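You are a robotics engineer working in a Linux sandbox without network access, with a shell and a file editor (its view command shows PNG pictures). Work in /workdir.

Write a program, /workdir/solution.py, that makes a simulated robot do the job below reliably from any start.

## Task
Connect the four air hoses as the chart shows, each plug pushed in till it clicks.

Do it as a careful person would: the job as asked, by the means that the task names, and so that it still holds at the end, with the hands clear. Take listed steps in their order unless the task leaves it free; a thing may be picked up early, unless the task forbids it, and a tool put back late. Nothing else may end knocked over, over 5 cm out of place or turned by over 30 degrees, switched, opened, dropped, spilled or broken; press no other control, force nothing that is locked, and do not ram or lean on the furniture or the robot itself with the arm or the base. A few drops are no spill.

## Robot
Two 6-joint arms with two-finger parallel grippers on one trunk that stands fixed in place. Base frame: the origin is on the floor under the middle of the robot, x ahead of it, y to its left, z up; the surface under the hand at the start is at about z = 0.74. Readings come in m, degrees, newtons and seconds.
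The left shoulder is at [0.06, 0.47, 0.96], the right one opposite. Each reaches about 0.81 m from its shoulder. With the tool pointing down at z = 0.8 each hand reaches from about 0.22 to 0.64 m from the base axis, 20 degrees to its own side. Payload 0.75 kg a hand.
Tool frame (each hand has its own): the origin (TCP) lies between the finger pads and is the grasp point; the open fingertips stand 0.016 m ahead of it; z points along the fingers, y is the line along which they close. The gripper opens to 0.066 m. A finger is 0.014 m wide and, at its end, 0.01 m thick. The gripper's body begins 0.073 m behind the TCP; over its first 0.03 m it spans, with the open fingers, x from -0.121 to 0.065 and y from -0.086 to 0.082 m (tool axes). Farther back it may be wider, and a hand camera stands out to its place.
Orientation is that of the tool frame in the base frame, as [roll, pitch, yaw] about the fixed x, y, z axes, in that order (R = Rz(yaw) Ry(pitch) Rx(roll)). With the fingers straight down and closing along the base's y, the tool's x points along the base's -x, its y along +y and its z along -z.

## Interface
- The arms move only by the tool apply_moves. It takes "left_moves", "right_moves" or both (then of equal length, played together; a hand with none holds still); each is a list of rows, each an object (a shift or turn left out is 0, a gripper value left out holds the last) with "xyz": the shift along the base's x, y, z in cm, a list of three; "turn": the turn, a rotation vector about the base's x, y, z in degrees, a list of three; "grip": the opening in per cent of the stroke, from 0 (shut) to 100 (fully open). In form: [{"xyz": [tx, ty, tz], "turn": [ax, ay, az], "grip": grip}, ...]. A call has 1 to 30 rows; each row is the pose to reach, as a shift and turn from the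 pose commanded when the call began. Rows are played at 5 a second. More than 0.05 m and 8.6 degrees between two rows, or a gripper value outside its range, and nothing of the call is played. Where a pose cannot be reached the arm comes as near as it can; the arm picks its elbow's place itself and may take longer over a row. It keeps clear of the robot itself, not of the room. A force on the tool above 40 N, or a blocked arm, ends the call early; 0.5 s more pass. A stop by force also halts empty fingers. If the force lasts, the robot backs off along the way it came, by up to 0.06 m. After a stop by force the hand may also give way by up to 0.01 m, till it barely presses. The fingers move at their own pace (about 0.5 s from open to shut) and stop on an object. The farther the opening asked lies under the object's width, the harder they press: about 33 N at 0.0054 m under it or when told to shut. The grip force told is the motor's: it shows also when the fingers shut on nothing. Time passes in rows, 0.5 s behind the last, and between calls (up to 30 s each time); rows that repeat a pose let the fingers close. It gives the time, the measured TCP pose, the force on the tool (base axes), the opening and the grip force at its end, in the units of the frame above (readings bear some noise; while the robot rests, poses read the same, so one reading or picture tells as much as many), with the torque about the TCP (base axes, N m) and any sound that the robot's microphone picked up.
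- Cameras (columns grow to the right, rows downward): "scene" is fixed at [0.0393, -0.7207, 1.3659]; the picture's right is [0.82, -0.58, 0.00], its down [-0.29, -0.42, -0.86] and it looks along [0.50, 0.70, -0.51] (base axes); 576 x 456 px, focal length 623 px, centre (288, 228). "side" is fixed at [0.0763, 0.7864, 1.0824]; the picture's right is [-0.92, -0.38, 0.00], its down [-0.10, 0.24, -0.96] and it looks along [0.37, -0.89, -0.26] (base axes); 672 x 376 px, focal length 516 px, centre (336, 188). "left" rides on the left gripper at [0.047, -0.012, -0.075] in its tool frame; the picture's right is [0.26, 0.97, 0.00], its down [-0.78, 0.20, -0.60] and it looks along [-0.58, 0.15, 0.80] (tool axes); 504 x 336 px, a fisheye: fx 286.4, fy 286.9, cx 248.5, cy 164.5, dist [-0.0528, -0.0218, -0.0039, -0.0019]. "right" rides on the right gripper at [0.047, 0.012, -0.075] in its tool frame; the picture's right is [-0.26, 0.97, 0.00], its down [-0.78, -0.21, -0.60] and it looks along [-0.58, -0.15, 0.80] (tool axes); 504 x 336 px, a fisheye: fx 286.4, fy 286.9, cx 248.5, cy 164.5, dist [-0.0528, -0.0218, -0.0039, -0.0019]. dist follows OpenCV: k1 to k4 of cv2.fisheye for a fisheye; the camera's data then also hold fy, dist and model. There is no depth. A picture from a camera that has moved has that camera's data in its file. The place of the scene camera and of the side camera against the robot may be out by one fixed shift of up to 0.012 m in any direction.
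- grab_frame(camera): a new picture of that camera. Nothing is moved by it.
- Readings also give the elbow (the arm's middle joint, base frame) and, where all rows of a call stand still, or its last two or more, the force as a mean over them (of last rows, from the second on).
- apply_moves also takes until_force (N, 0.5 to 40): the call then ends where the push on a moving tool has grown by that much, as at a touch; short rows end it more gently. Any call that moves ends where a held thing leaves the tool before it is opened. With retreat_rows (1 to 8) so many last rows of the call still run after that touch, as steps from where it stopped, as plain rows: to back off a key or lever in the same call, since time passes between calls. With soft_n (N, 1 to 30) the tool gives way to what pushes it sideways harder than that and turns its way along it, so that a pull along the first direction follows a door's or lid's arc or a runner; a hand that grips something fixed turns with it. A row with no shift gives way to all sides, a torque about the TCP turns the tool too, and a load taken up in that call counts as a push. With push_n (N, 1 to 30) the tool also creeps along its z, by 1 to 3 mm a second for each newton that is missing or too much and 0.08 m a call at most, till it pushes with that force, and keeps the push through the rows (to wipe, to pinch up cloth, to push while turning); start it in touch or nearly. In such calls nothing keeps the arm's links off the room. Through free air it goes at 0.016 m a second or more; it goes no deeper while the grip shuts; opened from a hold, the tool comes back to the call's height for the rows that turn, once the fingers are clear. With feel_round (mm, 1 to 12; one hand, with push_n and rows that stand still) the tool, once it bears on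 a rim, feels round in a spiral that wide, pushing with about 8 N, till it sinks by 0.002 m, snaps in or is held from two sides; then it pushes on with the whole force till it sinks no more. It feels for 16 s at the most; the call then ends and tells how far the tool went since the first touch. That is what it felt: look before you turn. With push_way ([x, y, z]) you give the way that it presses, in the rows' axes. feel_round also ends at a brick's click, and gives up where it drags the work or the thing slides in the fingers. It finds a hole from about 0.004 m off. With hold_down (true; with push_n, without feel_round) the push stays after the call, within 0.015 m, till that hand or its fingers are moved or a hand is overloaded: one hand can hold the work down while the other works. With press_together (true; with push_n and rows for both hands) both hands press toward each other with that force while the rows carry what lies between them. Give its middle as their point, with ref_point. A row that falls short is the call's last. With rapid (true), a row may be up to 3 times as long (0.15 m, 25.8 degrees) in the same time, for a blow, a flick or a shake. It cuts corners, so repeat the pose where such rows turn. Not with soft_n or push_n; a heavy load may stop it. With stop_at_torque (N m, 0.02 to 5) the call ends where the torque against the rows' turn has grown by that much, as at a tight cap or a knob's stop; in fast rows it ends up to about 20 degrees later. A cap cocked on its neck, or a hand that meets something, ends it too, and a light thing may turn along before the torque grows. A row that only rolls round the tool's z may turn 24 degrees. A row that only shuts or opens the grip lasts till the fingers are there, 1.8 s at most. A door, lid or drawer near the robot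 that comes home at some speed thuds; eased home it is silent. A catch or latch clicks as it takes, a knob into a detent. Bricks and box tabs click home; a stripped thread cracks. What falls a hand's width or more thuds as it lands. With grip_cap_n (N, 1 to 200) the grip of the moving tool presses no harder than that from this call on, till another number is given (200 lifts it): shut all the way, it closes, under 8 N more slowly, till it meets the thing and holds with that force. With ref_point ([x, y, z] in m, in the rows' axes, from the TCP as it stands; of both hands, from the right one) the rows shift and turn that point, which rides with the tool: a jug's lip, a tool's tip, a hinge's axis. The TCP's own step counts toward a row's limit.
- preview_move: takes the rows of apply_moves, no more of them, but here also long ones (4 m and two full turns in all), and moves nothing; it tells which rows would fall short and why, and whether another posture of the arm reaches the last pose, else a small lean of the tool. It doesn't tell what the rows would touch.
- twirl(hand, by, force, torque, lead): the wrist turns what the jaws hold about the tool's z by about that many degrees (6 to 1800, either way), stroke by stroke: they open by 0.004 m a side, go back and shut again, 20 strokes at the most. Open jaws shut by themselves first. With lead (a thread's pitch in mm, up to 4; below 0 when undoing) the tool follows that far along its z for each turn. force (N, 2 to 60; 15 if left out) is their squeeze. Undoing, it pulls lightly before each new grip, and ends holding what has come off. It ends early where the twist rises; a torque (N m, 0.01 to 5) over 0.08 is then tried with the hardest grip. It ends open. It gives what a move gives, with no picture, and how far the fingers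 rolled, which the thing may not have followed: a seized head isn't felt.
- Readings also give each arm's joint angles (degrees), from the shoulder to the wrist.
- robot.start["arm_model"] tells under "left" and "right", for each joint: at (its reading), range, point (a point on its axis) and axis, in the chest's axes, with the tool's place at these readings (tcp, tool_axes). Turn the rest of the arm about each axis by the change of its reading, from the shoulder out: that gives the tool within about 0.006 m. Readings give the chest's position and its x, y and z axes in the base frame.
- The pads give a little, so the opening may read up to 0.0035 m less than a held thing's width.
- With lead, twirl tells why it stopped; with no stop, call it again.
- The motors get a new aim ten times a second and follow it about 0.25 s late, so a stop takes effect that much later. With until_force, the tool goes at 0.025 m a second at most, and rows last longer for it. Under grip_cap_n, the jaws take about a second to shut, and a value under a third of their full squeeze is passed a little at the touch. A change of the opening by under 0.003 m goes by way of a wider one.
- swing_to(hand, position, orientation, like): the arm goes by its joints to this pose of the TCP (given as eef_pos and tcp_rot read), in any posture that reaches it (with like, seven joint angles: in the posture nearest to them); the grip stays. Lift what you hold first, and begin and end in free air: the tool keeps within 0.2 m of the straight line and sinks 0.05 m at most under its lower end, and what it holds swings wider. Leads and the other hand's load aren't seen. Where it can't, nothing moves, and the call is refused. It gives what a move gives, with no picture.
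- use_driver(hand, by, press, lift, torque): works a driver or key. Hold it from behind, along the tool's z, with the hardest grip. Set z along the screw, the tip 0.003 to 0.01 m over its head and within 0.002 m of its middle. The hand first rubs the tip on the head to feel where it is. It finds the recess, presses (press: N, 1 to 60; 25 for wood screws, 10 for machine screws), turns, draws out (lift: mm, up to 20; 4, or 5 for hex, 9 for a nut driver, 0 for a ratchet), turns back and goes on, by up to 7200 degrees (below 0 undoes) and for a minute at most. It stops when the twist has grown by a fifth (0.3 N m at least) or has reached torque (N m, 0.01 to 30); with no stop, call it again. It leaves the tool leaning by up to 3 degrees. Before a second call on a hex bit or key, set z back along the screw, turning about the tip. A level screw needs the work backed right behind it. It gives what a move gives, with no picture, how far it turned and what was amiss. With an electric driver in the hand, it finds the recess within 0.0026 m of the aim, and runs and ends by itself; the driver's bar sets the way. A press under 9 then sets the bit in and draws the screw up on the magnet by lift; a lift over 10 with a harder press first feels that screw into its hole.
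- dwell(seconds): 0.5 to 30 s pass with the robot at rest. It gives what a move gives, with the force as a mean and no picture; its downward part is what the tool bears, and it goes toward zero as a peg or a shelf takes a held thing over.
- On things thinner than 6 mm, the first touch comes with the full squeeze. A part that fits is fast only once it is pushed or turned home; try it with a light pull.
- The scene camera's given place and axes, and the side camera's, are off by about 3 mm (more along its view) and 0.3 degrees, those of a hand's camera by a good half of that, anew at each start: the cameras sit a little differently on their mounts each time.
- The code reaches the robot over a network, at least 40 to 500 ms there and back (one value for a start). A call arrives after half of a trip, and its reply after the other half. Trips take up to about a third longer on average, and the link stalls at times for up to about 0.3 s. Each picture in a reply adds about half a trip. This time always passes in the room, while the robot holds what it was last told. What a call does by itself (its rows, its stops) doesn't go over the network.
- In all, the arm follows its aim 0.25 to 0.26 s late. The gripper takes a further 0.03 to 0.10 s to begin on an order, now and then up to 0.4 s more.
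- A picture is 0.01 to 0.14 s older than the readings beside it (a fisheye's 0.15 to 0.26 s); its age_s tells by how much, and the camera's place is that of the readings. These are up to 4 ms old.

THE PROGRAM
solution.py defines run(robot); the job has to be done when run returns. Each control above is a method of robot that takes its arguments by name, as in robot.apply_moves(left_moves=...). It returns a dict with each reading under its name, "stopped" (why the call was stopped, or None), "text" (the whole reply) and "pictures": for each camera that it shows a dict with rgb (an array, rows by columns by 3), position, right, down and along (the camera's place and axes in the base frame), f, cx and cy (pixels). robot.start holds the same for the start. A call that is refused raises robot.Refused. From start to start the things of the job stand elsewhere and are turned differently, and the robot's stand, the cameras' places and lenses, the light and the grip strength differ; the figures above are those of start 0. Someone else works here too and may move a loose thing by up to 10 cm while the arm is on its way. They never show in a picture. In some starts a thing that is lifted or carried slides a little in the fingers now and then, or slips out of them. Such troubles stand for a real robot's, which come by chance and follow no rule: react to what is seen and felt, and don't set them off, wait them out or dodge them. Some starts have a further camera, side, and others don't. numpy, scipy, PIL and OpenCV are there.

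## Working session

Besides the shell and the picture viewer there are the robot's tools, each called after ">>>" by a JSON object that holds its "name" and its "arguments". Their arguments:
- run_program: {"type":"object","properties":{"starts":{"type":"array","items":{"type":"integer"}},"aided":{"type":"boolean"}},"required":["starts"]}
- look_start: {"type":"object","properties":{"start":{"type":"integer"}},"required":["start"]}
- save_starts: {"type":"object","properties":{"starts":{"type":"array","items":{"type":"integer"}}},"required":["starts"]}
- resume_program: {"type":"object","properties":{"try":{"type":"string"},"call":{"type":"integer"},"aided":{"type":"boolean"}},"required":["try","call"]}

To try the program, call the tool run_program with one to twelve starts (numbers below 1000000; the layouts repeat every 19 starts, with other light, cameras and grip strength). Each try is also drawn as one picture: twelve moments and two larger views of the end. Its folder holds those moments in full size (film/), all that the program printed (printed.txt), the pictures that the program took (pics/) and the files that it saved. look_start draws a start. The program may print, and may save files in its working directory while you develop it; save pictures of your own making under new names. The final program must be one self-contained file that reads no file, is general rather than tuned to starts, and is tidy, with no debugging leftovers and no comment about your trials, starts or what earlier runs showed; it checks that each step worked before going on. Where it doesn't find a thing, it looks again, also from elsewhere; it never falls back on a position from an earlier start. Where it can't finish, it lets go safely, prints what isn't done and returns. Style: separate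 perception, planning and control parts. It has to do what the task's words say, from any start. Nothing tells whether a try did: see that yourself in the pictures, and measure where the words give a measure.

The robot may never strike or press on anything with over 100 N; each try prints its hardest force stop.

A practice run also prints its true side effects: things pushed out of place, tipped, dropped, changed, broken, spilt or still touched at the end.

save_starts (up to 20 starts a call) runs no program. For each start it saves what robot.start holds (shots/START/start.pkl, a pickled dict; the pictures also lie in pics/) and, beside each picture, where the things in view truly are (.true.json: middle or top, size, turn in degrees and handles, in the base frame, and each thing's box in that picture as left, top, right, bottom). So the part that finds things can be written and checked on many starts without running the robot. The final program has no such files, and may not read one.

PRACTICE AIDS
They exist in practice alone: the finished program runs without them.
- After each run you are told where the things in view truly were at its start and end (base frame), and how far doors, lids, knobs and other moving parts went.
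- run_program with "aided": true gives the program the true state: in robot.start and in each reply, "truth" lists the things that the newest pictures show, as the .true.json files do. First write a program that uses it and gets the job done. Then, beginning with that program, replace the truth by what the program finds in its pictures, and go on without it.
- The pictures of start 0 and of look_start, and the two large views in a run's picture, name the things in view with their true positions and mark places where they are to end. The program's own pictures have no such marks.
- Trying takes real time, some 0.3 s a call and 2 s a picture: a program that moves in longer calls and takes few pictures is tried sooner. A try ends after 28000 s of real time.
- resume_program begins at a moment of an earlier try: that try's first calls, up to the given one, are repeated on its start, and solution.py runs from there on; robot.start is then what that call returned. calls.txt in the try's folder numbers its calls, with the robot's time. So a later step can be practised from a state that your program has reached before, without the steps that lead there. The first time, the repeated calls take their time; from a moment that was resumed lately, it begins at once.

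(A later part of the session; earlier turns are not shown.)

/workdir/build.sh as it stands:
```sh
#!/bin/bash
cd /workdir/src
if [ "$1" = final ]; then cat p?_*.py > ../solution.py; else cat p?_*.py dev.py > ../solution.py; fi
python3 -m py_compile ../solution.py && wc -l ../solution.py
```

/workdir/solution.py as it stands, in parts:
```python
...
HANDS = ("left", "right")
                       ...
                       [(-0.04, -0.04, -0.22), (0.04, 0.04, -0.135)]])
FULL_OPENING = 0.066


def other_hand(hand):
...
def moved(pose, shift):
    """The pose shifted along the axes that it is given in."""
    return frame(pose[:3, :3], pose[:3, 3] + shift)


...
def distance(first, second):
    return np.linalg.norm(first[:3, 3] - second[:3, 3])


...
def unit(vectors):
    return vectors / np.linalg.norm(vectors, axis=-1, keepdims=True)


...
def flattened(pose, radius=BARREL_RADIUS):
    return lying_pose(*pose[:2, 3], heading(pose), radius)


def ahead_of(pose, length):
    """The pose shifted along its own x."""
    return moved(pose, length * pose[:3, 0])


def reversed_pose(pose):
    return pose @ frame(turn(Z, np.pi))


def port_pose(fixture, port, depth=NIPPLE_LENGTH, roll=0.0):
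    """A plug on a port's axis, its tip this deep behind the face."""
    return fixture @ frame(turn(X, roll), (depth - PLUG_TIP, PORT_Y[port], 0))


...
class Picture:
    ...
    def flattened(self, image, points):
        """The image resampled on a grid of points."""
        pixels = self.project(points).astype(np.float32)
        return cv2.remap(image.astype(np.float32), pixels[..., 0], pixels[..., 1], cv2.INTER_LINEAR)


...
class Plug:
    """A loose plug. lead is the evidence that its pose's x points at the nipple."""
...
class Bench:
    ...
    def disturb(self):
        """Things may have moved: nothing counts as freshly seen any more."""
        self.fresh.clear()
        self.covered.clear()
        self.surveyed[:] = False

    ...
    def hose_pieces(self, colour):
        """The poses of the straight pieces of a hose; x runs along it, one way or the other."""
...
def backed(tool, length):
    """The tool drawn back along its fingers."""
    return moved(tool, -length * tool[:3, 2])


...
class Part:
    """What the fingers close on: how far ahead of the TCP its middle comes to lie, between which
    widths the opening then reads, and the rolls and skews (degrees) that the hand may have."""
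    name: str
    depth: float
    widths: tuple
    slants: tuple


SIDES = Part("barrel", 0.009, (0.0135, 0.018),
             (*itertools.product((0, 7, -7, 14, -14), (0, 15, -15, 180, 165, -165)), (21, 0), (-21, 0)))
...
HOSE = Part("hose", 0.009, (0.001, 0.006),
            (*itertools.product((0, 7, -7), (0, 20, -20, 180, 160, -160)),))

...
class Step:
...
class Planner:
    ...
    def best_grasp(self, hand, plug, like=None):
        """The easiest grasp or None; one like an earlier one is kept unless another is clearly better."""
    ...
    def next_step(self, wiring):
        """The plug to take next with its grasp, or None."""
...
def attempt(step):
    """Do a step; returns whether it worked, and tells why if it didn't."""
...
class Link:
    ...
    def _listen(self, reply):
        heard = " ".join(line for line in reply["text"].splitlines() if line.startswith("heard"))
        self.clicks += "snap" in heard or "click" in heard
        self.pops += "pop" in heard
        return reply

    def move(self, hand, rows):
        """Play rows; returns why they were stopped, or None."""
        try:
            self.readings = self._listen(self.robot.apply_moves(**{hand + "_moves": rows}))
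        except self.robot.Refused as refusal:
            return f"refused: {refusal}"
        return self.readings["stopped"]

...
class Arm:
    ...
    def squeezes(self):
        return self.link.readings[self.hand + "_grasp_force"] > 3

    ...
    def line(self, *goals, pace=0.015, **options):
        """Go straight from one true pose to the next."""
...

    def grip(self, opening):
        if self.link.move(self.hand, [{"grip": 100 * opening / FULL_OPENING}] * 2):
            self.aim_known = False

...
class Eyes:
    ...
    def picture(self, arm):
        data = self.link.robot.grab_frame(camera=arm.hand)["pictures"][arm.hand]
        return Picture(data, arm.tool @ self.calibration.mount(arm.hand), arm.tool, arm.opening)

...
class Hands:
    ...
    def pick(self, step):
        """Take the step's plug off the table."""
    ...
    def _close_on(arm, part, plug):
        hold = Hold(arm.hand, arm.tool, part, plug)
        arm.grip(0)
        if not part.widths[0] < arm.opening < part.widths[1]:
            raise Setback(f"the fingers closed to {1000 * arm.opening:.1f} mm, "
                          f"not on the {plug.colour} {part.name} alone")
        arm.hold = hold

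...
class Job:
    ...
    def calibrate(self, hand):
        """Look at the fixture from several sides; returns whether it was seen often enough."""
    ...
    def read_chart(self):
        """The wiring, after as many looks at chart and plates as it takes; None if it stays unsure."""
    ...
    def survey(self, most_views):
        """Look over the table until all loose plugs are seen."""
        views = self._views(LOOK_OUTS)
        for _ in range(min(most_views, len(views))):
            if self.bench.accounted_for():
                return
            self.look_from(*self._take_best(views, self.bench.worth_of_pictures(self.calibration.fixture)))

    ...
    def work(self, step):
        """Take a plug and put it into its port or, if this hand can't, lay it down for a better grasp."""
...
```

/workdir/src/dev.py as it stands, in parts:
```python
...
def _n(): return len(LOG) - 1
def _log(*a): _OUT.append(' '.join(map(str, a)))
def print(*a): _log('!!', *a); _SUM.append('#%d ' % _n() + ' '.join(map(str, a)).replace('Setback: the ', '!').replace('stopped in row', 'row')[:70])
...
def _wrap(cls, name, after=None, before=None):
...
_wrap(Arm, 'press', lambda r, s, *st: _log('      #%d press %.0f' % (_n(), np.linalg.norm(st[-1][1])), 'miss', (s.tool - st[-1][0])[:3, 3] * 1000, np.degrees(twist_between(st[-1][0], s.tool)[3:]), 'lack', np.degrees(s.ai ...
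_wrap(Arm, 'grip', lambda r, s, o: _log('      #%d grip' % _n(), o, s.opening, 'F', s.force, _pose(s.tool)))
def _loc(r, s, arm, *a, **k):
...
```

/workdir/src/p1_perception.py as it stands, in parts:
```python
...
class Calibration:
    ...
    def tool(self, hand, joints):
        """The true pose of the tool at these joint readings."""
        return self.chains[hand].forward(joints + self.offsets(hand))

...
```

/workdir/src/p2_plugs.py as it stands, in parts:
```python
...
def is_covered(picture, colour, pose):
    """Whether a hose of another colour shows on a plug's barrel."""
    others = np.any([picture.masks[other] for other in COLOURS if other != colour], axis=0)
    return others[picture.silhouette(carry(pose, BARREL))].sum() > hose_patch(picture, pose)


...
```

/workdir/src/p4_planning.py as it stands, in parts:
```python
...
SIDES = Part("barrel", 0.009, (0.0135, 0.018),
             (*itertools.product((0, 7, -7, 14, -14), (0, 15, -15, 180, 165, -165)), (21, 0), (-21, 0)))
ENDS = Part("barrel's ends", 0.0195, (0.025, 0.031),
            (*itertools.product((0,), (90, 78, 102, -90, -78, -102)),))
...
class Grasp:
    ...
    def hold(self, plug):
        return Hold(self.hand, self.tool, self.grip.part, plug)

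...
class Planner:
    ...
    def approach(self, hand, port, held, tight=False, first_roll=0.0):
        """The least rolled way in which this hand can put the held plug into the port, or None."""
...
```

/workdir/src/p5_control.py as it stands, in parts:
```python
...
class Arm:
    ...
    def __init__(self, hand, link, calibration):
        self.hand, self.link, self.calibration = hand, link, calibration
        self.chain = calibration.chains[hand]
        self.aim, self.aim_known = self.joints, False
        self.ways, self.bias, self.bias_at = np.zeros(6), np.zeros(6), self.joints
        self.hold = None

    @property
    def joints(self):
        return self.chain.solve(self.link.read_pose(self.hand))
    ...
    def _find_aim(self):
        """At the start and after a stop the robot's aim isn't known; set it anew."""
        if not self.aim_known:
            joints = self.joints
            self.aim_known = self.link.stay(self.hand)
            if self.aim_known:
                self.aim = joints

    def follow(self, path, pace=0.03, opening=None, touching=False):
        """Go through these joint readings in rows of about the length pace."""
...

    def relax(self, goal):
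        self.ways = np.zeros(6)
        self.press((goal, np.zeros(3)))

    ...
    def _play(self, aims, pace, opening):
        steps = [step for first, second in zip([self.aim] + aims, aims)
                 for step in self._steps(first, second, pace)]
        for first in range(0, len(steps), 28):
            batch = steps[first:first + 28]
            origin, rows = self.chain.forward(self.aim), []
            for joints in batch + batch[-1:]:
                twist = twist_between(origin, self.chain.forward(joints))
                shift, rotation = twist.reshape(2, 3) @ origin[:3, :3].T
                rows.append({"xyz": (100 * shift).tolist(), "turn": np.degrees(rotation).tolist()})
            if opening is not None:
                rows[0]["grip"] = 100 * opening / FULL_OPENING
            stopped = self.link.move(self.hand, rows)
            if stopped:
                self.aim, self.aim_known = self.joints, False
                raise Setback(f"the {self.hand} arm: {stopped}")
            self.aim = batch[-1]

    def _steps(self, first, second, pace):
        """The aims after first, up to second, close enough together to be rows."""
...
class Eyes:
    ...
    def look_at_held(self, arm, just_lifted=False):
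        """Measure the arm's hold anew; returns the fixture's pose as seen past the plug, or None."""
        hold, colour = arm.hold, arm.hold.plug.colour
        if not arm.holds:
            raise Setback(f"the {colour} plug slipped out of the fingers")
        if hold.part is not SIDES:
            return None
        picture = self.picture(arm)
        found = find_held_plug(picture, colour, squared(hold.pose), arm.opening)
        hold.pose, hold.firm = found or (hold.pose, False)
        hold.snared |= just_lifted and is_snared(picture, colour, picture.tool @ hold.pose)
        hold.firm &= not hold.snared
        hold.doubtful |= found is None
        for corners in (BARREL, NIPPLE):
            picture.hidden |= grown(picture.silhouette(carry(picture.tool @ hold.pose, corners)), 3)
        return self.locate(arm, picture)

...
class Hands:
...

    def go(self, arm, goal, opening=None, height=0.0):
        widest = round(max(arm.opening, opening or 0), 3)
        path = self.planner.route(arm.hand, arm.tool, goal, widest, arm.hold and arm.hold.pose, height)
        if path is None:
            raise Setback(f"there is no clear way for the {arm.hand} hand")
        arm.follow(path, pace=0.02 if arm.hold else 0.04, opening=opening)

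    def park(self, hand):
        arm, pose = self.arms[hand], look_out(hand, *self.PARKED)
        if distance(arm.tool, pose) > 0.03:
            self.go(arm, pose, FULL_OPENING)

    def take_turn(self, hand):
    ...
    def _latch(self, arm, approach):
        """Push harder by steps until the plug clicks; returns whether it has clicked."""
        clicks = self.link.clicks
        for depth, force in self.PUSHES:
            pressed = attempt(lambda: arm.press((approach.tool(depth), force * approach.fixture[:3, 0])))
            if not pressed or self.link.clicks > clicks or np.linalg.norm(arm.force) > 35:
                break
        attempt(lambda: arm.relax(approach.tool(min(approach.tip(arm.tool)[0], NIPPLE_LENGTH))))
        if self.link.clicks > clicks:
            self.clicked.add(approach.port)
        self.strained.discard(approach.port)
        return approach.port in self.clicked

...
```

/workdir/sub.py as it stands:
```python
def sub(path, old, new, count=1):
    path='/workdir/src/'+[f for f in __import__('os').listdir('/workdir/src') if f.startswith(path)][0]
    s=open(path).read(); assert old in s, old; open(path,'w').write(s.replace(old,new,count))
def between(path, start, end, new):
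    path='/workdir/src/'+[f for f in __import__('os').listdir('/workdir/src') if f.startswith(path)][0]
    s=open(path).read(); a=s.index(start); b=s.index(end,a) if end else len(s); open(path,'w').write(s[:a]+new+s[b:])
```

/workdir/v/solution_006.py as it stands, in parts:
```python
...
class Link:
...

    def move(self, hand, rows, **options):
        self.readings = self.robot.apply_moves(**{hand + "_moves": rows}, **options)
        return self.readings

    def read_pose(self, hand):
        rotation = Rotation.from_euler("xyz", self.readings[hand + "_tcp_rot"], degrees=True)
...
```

```bash
cd /workdir && n=$(grep -n "!!.*force" runs/019_start97/log.txt | head -1 | cut -d: -f1) && sed -n "$((n-22)),$((n+14))p" runs/019_start97/log.txt | grep -v locate | cut -c1-190; echo; n=$(grep -n "!!.*force" runs/019_start66/log.txt | head -1 | cut -d: -f1) && sed -n "$((n-10)),$((n+5))p" runs/019_start66/log.txt | grep -v locate | cut -c1-220; grep -n "heard.*pop" runs/01*/log.txt | cut -c1-150
```

```text
      #332 r t=668 [339.56 -86.42 798.95] miss [-1.41  2.33  0.33] bias [-0.11 -0.12  0.06 -0.03 -0.02 -0.09] F [ 7.   7.5 -7.9] w 0.0138
      #333 r t=672 [319.85 -59.27 939.97] miss [-0.08  0.72 -0.01] bias [ 0.01  0.02 -0.03 -0.1   0.17  0.08] F [ 1.7  1.  -6.1] w 0.066
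    #334 plugs g 0.405 -0.053 0.748 42 l0.8 
STEP #334 ('green', 3, '(0.4049 -0.0533 0.7482) yaw 41.7 pitch 0.6', 'right barrel 0.031 (28, 0, 0) cost 0.9 direct 1')
   known g3 0.405 -0.053 0.748 42 l0.8 stale []
      #335 r t=675 [376.37 -78.06 815.92] miss [-0.2   0.51  0.12] bias [-0.14 -0.03  0.07  0.68 -0.13 -0.81] F [0.7 1.4 3.9] w 0.0311
    #336 plugs g3 0.405 -0.054 0.749 41 l1.6 
      #337 r t=680 [378.02 -22.88 823.02] miss [-1.31  0.52 -0.14] bias [-0.08  0.03 -0.06 -0.06  0.   -0.08] F [ -8.6 -18.6   1.4] w 0.0371
    #338 plugs g3 0.405 -0.054 0.749 39 l2.2 
  REGARD right barrel's ends 0.037 (28, 0, -90) cost 11.0 direct 0 (0.4053 -0.0538 0.7490) yaw 39.5 pitch -0.4 grip (0.4053 -0.0538 0.7490) yaw 39.5 pitch -0.4
      #339 r t=682 [393.46 -39.07 783.32] miss [ 0.09  0.35 -0.54] bias [-0.09 -0.03 -0.02 -0.04  0.06 -0.15] F [1.8 3.8 3. ] w 0.0371
    #340 plugs g3 0.405 -0.054 0.749 39 l2.0 
  REGARD right barrel's ends 0.037 (28, 0, -90) cost 11.0 direct 0 (0.4052 -0.0535 0.7490) yaw 39.2 pitch -0.8 grip (0.4052 -0.0535 0.7490) yaw 39.2 pitch -0.8
      #341 r t=685 [398.74 -45.46 766.06] miss [-0.55  0.91 -0.13] bias [-0.09 -0.03 -0.02 -0.04  0.06 -0.15] F [1.5 3.  3.8] w 0.0371
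      #342 grip 0 0.0269 F [1.5 5.5 5.9] (0.3995 -0.0453 0.7666) yaw 129.1 pitch -28.3
      #343 r t=688 [399.45 -46.25 790.37] miss [ 0.01 -0.98 -1.18] bias [-0.09 -0.   -0.25 -0.02  0.2  -0.19] F [ 9.6 16.1 -6.8] w 0.0268
    #343 held [-1.13 -0.13 19.88] lean 121.3 yaw 57.3 firm False snared False w 0.0268
  LAY (0.3175 -0.2850 0.7480) yaw 74.5 pitch 0.0 doubtful False
!! Setback: the right arm: stopped in row 14 (right hand): the force on the tool passed its limit at 40 N (the readings are from after the stop); the commanded pose is now the measured one.
  LAY (0.4052 -0.0535 0.7480) yaw 39.2 pitch 0.0 doubtful True
      #346 r t=696 [398.75 -45.73 787.84] miss [ 0.28 -0.18  0.86] bias [-0.   -0.06  0.04 -0.22 -0.09 -0.01] F [0.9 1.1 3.4] w 0.0268
    #346 held [-1.13 -0.13 19.88] lean 121.3 yaw 57.3 firm False snared False w 0.0268
      #347 r t=698 [399.42 -46.43 766.52] miss [ 0.96 -0.88  1.54] bias [-0.   -0.06  0.04 -0.22 -0.09 -0.01] F [-2.4 -2.9  5.5] w 0.0268
      #348 grip 0.0378 0.038 F [ -4.9 -10.    4.9] (0.3986 -0.0467 0.7645) yaw 128.7 pitch -28.2
      #349 r t=702 [385.24 -30.98 805.41] miss [ 0.57 -0.48  1.33] bias [ 0.04  0.05 -0.02 -0.17 -0.13  0.09] F [ 0.4  0.8 -6.2] w 0.0379
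      #350 r t=704 [319.55 -59.14 939.6 ] miss [-0.38  0.84 -0.39] bias [-0.1  -0.03 -0.02  0.1   0.12 -0.1 ] F [ 6.7 14.4  0.5] w 0.0657
    #351 plugs g3 0.410 -0.059 0.748 43 l2.1 
STEP #351 ('green', 3, '(0.4104 -0.0589 0.7480) yaw 43.5 pitch -0.5', 'right barrel 0.031 (28, 0, 0) cost 14.0 direct 1')
   known g3 0.410 -0.059 0.748 43 l2.1 stale []
      #352 r t=708 [382.78 -85.21 816.33] miss [ 0.06 -0.18  0.53] bias [-0.06  0.07 -0.09  0.61  0.08 -0.44] F [2.5 2.1 4.7] w 0.031
    #353 plugs g3 0.410 -0.059 0.749 43 l2.1 

    #273 PORTS {2: np.float64(14.4), 3: np.float64(12.6), 4: np.float64(13.4), 5: np.float64(13.0)}
press_seated 3 (0.5446 0.0204 0.7800) yaw -0.0 pitch 0.0
      #274 l t=538 [339.39 360.96 960.77] miss [-0.58  1.03  0.77] bias [ 0.14  0.08  0.02 -0.06 -0.22  0.29] F [ 7.6 -3.7 -0.4] w 0.0657
      #275 r t=542 [503.53   4.55 843.76] miss [-2.99  2.84 -1.42] bias [-0.29 -0.13  0.06  0.23 -0.04 -0.13] F [-10.1 -11.5   1.9] w 0.0298
      #276 r t=544 [527.29  12.69 807.38] miss [-0.35  0.03  0.4 ] bias [-0.22  0.01 -0.11  0.27  0.05 -0.36] F [-12.8 -14.7   1.6] w 0.0298
      #277 r t=545 [537.52  17.05 789.76] miss [ 0.49 -0.48 -0.25] bias [-0.15  0.03 -0.18  0.31  0.16 -0.48] F [-13.9 -15.9   2.4] w 0.0298
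      #278 grip 0 0.0159 F [-14.3 -16.1   3.3] (0.5376 0.0169 0.7898) yaw 171.5 pitch -26.8
      #279 press 9 miss [ 2.31 -0.56 -0.48] [ 0.07  0.18 -0.01] lack [-2.3  -1.12 -0.29 -0.68 -0.94 -0.03] F [-13.9  -8.3   2.5] w 0.0159
      #280 press 14 miss [ 0.12 -0.09 -0.49] [-0.02  0.26  0.03] lack [-3.71 -0.8  -1.25 -1.03 -0.82 -0.32] F [-27.4 -20.1   4.2] w 0.0159
      #281 press 19 miss [ 0.33  0.1  -0.59] [-0.02  0.25  0.04] lack [-4.96 -0.99 -1.19 -1.45 -1.17 -0.29] F [-14.2  -1.4   3.8] w 0.0158
!! Setback: the right arm: stopped in row 4 (right hand): the force on the tool passed its limit at 40 N (the readings are from after the stop); the commanded pose is now the measured one.
      #284 press 0 miss [-0.04 -0.3  -0.09] [ 0.14  0.3  -0.05] lack [-0.09 -1.62 -0.3  -0.07 -0.53 -0.06] F [-10.8 -13.1  -1.4] w 0.0158
  PUSH True [13.89 -0.29 -0.28]
      #285 grip 0.0268 0.0264 F [-9.3 -9.6 -0.4] (0.5390 0.0183 0.7913) yaw 171.6 pitch -26.6
      #286 r t=558 [518.58   7.09 831.01] miss [ 0.53 -0.26  1.4 ] bias [-0.06  0.19 -0.33  0.26  0.32 -0.35] F [15.9 17.8 -4.5] w 0.0264
      #287 r t=561 [ 460.6  -199.73  890.96] miss [0.6  0.26 0.96] bias [ 0.04  0.09 -0.06 -0.03  0.23  0.05] F [ 9.5  8.1 -2.7] w 0.0656
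runs/015_start39/log.txt:348:      #209 heard: pop
runs/016_start39/log.txt:550:      #345 heard: pop
runs/016_start39/log.txt:603:      #383 heard: pop
runs/016_start43/log.txt:759:      #470 heard: pop
runs/016_start43/log.txt:812:      #508 heard: pop
runs/017_start40/log.txt:386:      #234 heard: pop
runs/018_start58/log.txt:356:      #214 heard: pop
```

```bash
cd /workdir && python3 - <<'EOF'
from sub import *
sub('p5', """    def move(self, hand, rows):
        \"\"\"Play rows; returns why they were stopped, or None.\"\"\"
        try:
            self.readings = self._listen(self.robot.apply_moves(**{hand + "_moves": rows}))
""", """    def move(self, hand, rows, **options):
        \"\"\"Play rows; returns why they were stopped, or None.\"\"\"
        try:
            self.readings = self._listen(self.robot.apply_moves(**{hand + "_moves": rows}, **options))
""")
sub('p5', """    def grip(self, opening):
        if self.link.move(self.hand, [{"grip": 100 * opening / FULL_OPENING}] * 2):
""", """    def grip(self, opening, squeeze=FULL_SQUEEZE):
        if self.link.move(self.hand, [{"grip": 100 * opening / FULL_OPENING}] * 2, grip_cap_n=squeeze):
""")
sub('p0', """FULL_OPENING = 0.066
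""", """FULL_OPENING = 0.066
FULL_SQUEEZE = 200  # As a cap on the grip's force, in newtons, this is none.
""")
sub('p4', """    \"\"\"What the fingers close on: how far ahead of the TCP its middle comes to lie, between which
    widths the opening then reads, and the rolls and skews (degrees) that the hand may have.\"\"\"
    name: str
    depth: float
    widths: tuple
    slants: tuple
""", """    \"\"\"What the fingers close on: how far ahead of the TCP its middle comes to lie, between which
    widths the opening then reads, the rolls and skews (degrees) that the hand may have, and how
    hard it squeezes. A hose is held so lightly that it slides in the fingers if it gets taut.\"\"\"
    name: str
    depth: float
    widths: tuple
    slants: tuple
    squeeze: float = FULL_SQUEEZE
""")
sub('p4', """            (*itertools.product((0, 7, -7), (0, 20, -20, 180, 160, -160)),))""",
"""            (*itertools.product((0, 7, -7), (0, 20, -20, 180, 160, -160)),), squeeze=4)""")
sub('p5', "        arm.grip(0)\n", "        arm.grip(0, part.squeeze)\n")
EOF
sed -i "s/_wrap(Arm, 'grip', lambda r, s, o: _log('      #%d grip' % _n(), o, s.opening,/_wrap(Arm, 'grip', lambda r, s, o, *q: _log('      #%d grip' % _n(), o, q, s.link.readings[s.hand + '_grasp_force'], s.opening,/" src/dev.py
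./build.sh && cat >> solution.py <<'EOF'

def _exp(robot):
    j = Job(robot)
    for h in HANDS: j.calibrate(h)
    wiring = j.read_chart()
    while not j.bench.home:
        j.survey(4); j.work(j.planner.next_step(wiring))
    (port, colour), = j.bench.home.items()
    root = port_pose(j.calibration.fixture, port)
    for cap in (3, 5, 8, 12):
        object.__setattr__(HOSE, 'squeeze', cap)
        j.bench.disturb(); j.survey(4)
        pieces = sorted(j.bench.hose_pieces(colour), key=lambda p: abs(distance(p, root) - 0.12))
        step = None
        for piece in pieces[:12]:
            piece = piece if piece[:3, 0] @ (piece - root)[:3, 3] > 0 else reversed_pose(piece)
            plug = Plug(colour, flattened(ahead_of(piece, 0.05)), 0.0, np.inf, port)
            g = [g for g in (j.planner.best_grasp(h, plug) for h in HANDS) if g]
            if g: step = Step(plug, min(g, key=lambda g: g.cost)); break
        if step is None: print('no piece'); continue
        arm = j.hands.arms[step.grasp.hand]
        if attempt(lambda: j.hands.pick(step)):
            way = unit(np.array([0.3, 0.0, 0]) - root[:3, 3] * (1, 1, 0)) * np.array([0.3, 1, 0]); way = unit(way)
            for k in range(7):
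                ok = attempt(lambda: arm.line(moved(arm.tool, 0.035 * way + 0.005 * Z), pace=0.02))
                _log('EXP cap', cap, 'dist %.3f' % distance(arm.tool, root), 'F', arm.force, 'w', arm.opening, 'gf', j.link.readings[arm.hand + '_grasp_force'], 'pops', j.link.pops)
                if not ok or j.link.pops: break
            j.eyes.picture(arm)
            attempt(lambda: arm.line(moved(arm.tool, -0.1 * way - 0.04 * Z), pace=0.02))
        arm.hold = None; arm.grip(0.02); attempt(lambda: arm.line(backed(arm.tool, 0.045)))
        if j.link.pops: break
_run = _exp
EOF
```

```text
2459 ../solution.py
```

>>> {"name": "run_program", "arguments": {"starts": [101,105]}}

```text
start 101: the program ran to its end; ended at 220 s after 121 calls; force stops 0; side effects: none; picture: runs/022_start101/film.png
truly, at the start (base frame, m): blue air hose middle [0.301, 0.195, 0.743]; blue hose plug middle [0.351, 0.071, 0.748], turned 37.0 degrees; blue hose plug middle [0.398, 0.103, 0.748], turned 37.0 degrees; yellow air hose middle [0.355, -0.236, 0.743]; yellow hose plug middle [0.264, -0.139, 0.748], turned 34.0 degrees; yellow hose plug middle [0.313, -0.11, 0.748], turned 38.0 degrees; red air hose middle [0.391, 0.341, 0.743]; red hose plug middle [0.401, 0.208, 0.748], turned 19.0 degrees; red hose plug middle [0.455, 0.223, 0.748], turned 19.0 degrees; green air hose middle [0.362, -0.162, 0.748]; green hose plug middle [0.318, -0.037, 0.748], turned 0.0 degrees; green hose plug middle [0.374, -0.033, 0.748], turned 9.0 degrees
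truly, at the end (base frame, m): blue air hose middle [0.301, 0.195, 0.743]; blue hose plug middle [0.351, 0.071, 0.748], turned 37.0 degrees; blue hose plug middle [0.398, 0.103, 0.748], turned 37.0 degrees; yellow air hose middle [0.355, -0.236, 0.743]; yellow hose plug middle [0.264, -0.139, 0.748], turned 34.0 degrees; yellow hose plug middle [0.313, -0.11, 0.748], turned 38.0 degrees; red air hose middle [0.359, 0.28, 0.751]; red hose plug middle [0.409, 0.186, 0.748], turned 54.0 degrees; red hose plug middle [0.494, 0.222, 0.78], turned -178.0 degrees; green air hose middle [0.362, -0.162, 0.748]; green hose plug middle [0.318, -0.037, 0.748], turned 0.0 degrees; green hose plug middle [0.374, -0.033, 0.748], turned 9.0 degrees; hose chart middle [0.758, 0.148, 0.898], turned -96.0 degrees
chart#35 r1L ok #70 !red plug doesn't stay where it is seen. #90 !red plug doesn't stay where it is seen. #98 !red plug can't be grasped as it lies. #119 !red plug doesn't stay where it is seen. t=220

start 105: the program ran to its end; ended at 233 s after 114 calls; force stops 0; side effects: none; picture: runs/022_start105/film.png
truly, at the start (base frame, m): blue air hose middle [0.315, 0.075, 0.743]; blue hose plug middle [0.295, -0.057, 0.748], turned 6.0 degrees; blue hose plug middle [0.35, -0.053, 0.748], turned 6.0 degrees; yellow air hose middle [0.298, -0.376, 0.743]; yellow hose plug middle [0.265, -0.247, 0.748], turned 5.0 degrees; yellow hose plug middle [0.321, -0.245, 0.748], turned 5.0 degrees; red air hose middle [0.377, 0.178, 0.743]; red hose plug middle [0.376, 0.045, 0.748], turned 14.0 degrees; red hose plug middle [0.43, 0.057, 0.748], turned 15.0 degrees; green air hose middle [0.445, -0.371, 0.743]; green hose plug middle [0.398, -0.247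, 0.748], turned 11.0 degrees; green hose plug middle [0.453, -0.238, 0.748], turned 11.0 degrees
truly, at the end (base frame, m): blue air hose middle [0.309, 0.086, 0.743]; blue hose plug middle [0.295, -0.057, 0.748], turned 8.0 degrees; blue hose plug middle [0.376, -0.025, 0.748], turned 16.0 degrees; yellow air hose middle [0.289, -0.376, 0.744]; yellow hose plug middle [0.265, -0.247, 0.748], turned 3.0 degrees; yellow hose plug middle [0.322, -0.246, 0.748], turned -7.0 degrees; red air hose middle [0.377, 0.178, 0.743]; red hose plug middle [0.376, 0.045, 0.748], turned 14.0 degrees; red hose plug middle [0.43, 0.057, 0.748], turned 15.0 degrees; green air hose middle [0.339, -0.282, 0.752]; green hose plug middle [0.341, -0.082, 0.748], turned 0.0 degrees; green hose plug middle [0.494, -0.384, 0.78], turned -92.0 degrees
chart#35 g7R-ends lay g7R ok #80 !green plug can't be grasped as it lies. #86 !green plug can't be grasped as it lies. #112 !green plug can't be grasped as it lies. t=233
```

```bash
cd /workdir && for r in $(ls -d runs/022_*); do echo $r; grep -E "EXP|grip [0-9]|heard|!!|REGARD" $r/log.txt | cut -c1-170; done
```

```text
runs/022_start101
  REGARD left barrel 0.031 (28, 7, 0) cost 0.7 direct 1 (0.4553 0.2271 0.7481) yaw -73.8 pitch 1.6 grip (0.4547 0.2290 0.7480) yaw -73.8 pitch 1.6
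  REGARD left barrel 0.031 (28, 7, 0) cost 0.7 direct 1 (0.4552 0.2278 0.7486) yaw -73.2 pitch 0.2 grip (0.4546 0.2297 0.7486) yaw -73.2 pitch 0.2
      #45 grip 0 (200,) 32.8 0.0155 F [-3.6  1.6  5.1] (0.4534 0.2334 0.7604) yaw 102.9 pitch -28.1
      #56 heard: snap
      #58 grip 0.0265 () 0.1 0.0265 F [-3.1  3.  -1.2] (0.4834 0.2219 0.7899) yaw 179.5 pitch -28.4
!! Setback: the red plug doesn't stay where it is seen.
      #71 grip 0.02 () 0.1 0.0202 F [10.3 -7.1 -3. ] (0.4032 0.2443 0.8183) yaw -58.8 pitch -16.2
  REGARD left hose 0.020 (22, 0, 0) cost 9.0 direct 0 (0.3627 0.3164 0.7480) yaw 118.2 pitch 0.0 grip (0.3950 0.2650 0.7425) yaw 128.5 pitch 0.0
!! Setback: the red plug doesn't stay where it is seen.
      #91 grip 0.02 () 0.2 0.0199 F [ 1.3 -0.9  2.9] (0.4055 0.2556 0.7742) yaw -47.7 pitch -22.4
!! Setback: the red plug can't be grasped as it lies.
      #99 grip 0.02 () 0.1 0.0199 F [ 1.8 -0.6  3.3] (0.3840 0.2171 0.8199) yaw -36.3 pitch -0.1
  REGARD left hose 0.020 (22, 0, 0) cost 9.0 direct 0 (0.3595 0.3159 0.7480) yaw 126.8 pitch 0.0 grip (0.3911 0.2657 0.7425) yaw 124.3 pitch 0.0
!! Setback: the red plug doesn't stay where it is seen.
      #120 grip 0.02 () 0.0 0.02 F [ 2.2 -1.6  3.4] (0.4016 0.2584 0.7747) yaw -51.5 pitch -22.3
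runs/022_start105
  REGARD right barrel's ends 0.037 (28, 0, -90) cost 6.0 direct 0 (0.4526 -0.2427 0.7482) yaw 97.9 pitch 0.1 grip (0.4526 -0.2427 0.7482) yaw 97.9 pitch 0.1
  REGARD right barrel's ends 0.037 (28, 0, -90) cost 6.0 direct 0 (0.4529 -0.2424 0.7485) yaw 98.4 pitch 0.6 grip (0.4529 -0.2424 0.7485) yaw 98.4 pitch 0.6
      #45 grip 0 (200,) 33.0 0.0269 F [-2.3 -0.9  3.1] (0.4473 -0.2430 0.7675) yaw -171.7 pitch -28.4
      #49 grip 0.0379 () 0.0 0.0378 F [-3.3 -5.   5. ] (0.3397 -0.1511 0.7668) yaw -154.9 pitch -28.8
  REGARD right barrel 0.031 (28, 0, 0) cost 0.4 direct 1 (0.3505 -0.1480 0.7486) yaw 126.5 pitch -0.3 grip (0.3516 -0.1496 0.7486) yaw 126.5 pitch -0.3
  REGARD right barrel 0.031 (28, 0, 0) cost 0.4 direct 1 (0.3503 -0.1481 0.7490) yaw 126.3 pitch -1.0 grip (0.3515 -0.1497 0.7490) yaw 126.3 pitch -1.0
      #61 grip 0 (200,) 33.0 0.0154 F [ 1.2 -0.8  2.7] (0.3538 -0.1541 0.7577) yaw -54.0 pitch -28.1
      #72 heard: snap
      #74 grip 0.0264 () 0.1 0.0262 F [-1.9 -0.7 -2.2] (0.4796 -0.3848 0.7888) yaw -177.6 pitch -26.7
!! Setback: the green plug can't be grasped as it lies.
      #81 grip 0.02 () 0.0 0.0199 F [ 9.3  4.2 -2.9] (0.4228 -0.3168 0.8216) yaw -45.3 pitch -8.2
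!! Setback: the green plug can't be grasped as it lies.
      #87 grip 0.02 () 0.0 0.0196 F [-8.2  1.4  3.7] (0.4524 -0.4783 0.8164) yaw -27.3 pitch -22.0
  REGARD right hose 0.020 (28, 0, 0) cost 17.1 direct 0 (0.3452 -0.3129 0.7480) yaw 82.7 pitch 0.0 grip (0.3342 -0.3741 0.7425) yaw 77.1 pitch 0.0
  REGARD right hose 0.020 (28, 0, 0) cost 12.8 direct 0 (0.3452 -0.3129 0.7480) yaw 82.7 pitch 0.0 grip (0.3346 -0.3679 0.7425) yaw 77.2 pitch 0.0
      #96 grip 0 (8,) 9.0 0.0035 F [-5.3 -2.2  9.9] (0.3336 -0.3741 0.7589) yaw -102.8 pitch -28.4
EXP cap 8 dist 0.167 F [ 7.5  0.2 -6.2] w 0.0035 gf 7.9 pops 0
EXP cap 8 dist 0.184 F [ 0.4 -0.5 -4.6] w 0.0035 gf 8.1 pops 0
EXP cap 8 dist 0.206 F [-0.1 -1.3 -5.4] w 0.0035 gf 8.0 pops 0
EXP cap 8 dist 0.231 F [-4.6 -4.8  3.1] w 0.0035 gf 8.1 pops 0
EXP cap 8 dist 0.260 F [-4.7 -3.8  4.2] w 0.0035 gf 8.1 pops 0
EXP cap 8 dist 0.290 F [-5.3 -5.5  3.2] w 0.0035 gf 8.3 pops 0
EXP cap 8 dist 0.313 F [-2.1 -8.8  3.3] w 0.0035 gf 8.2 pops 0
      #107 grip 0.02 () 0.0 0.0203 F [0.  0.9 0.7] (0.3142 -0.2362 0.7799) yaw -103.7 pitch -28.2
!! Setback: the green plug can't be grasped as it lies.
      #113 grip 0.02 () 0.0 0.0204 F [ 9.9  1.6 -4.2] (0.4177 -0.4258 0.8200) yaw 24.9 pitch -16.0
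```

```bash
cd /workdir && python3 - <<'EOF'
from sub import *
sub('p4', "squeeze=4)", "squeeze=6)")
sub('p5', """        self.hold = None

    @property
    def joints(self):""", """        self.hold, self.trail = None, []

    @property
    def joints(self):""")
sub('p5', """    def relax(self, goal):""", """    def retrace(self):
        \"\"\"Go back along the last way, from as far as the arm has got.\"\"\"
        self._find_aim()
        joints = self.joints
        reached = np.argmin([np.linalg.norm(aim - joints) for aim in self.trail])
        self._play(self.trail[reached::-1], 0.02, None)

    def relax(self, goal):""")
sub('p5', """                 for step in self._steps(first, second, pace)]
""", """                 for step in self._steps(first, second, pace)]
        self.trail = [self.aim, *steps]
""")
sub('p5', """        if hold.part is not SIDES:
            return None
""", """        if hold.part is ENDS and just_lifted:
            hold.snared = is_covered(self.picture(arm), colour, arm.tool @ hold.pose)
        if hold.part is not SIDES:
            return None
""")
sub('p5', """    def go(self, arm, goal, opening=None, height=0.0):
""", """    def go(self, arm, goal, opening=None, height=0.0):
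        \"\"\"Take a clear way to the goal. A hand whose load is held back returns the way it came.\"\"\"
""")
sub('p5', """        arm.follow(path, pace=0.02 if arm.hold else 0.04, opening=opening)
""", """        try:
            arm.follow(path, pace=0.02 if arm.hold else 0.04, opening=opening)
        except Setback:
            if arm.holds:
                attempt(arm.retrace)
            raise
""")
sub('p5', """        \"\"\"Push harder by steps until the plug clicks; returns whether it has clicked.\"\"\"
        clicks = self.link.clicks
        for depth, force in self.PUSHES:
""", """        \"\"\"Push harder by steps until the plug clicks; returns whether it has clicked.
        One that has clicked before is spared the hardest push.\"\"\"
        clicks = self.link.clicks
        for depth, force in self.PUSHES[:-1] if approach.port in self.clicked else self.PUSHES:
""")
EOF
cat >> src/dev.py <<'EOF'
_wrap(Arm, 'retrace', lambda r, s: (_log('  RETRACE #%d' % _n(), s.tool[:3, 3] * 1000, s.force), _SUM.append('retrace')))
EOF
./build.sh
```

```text
2477 ../solution.py
```

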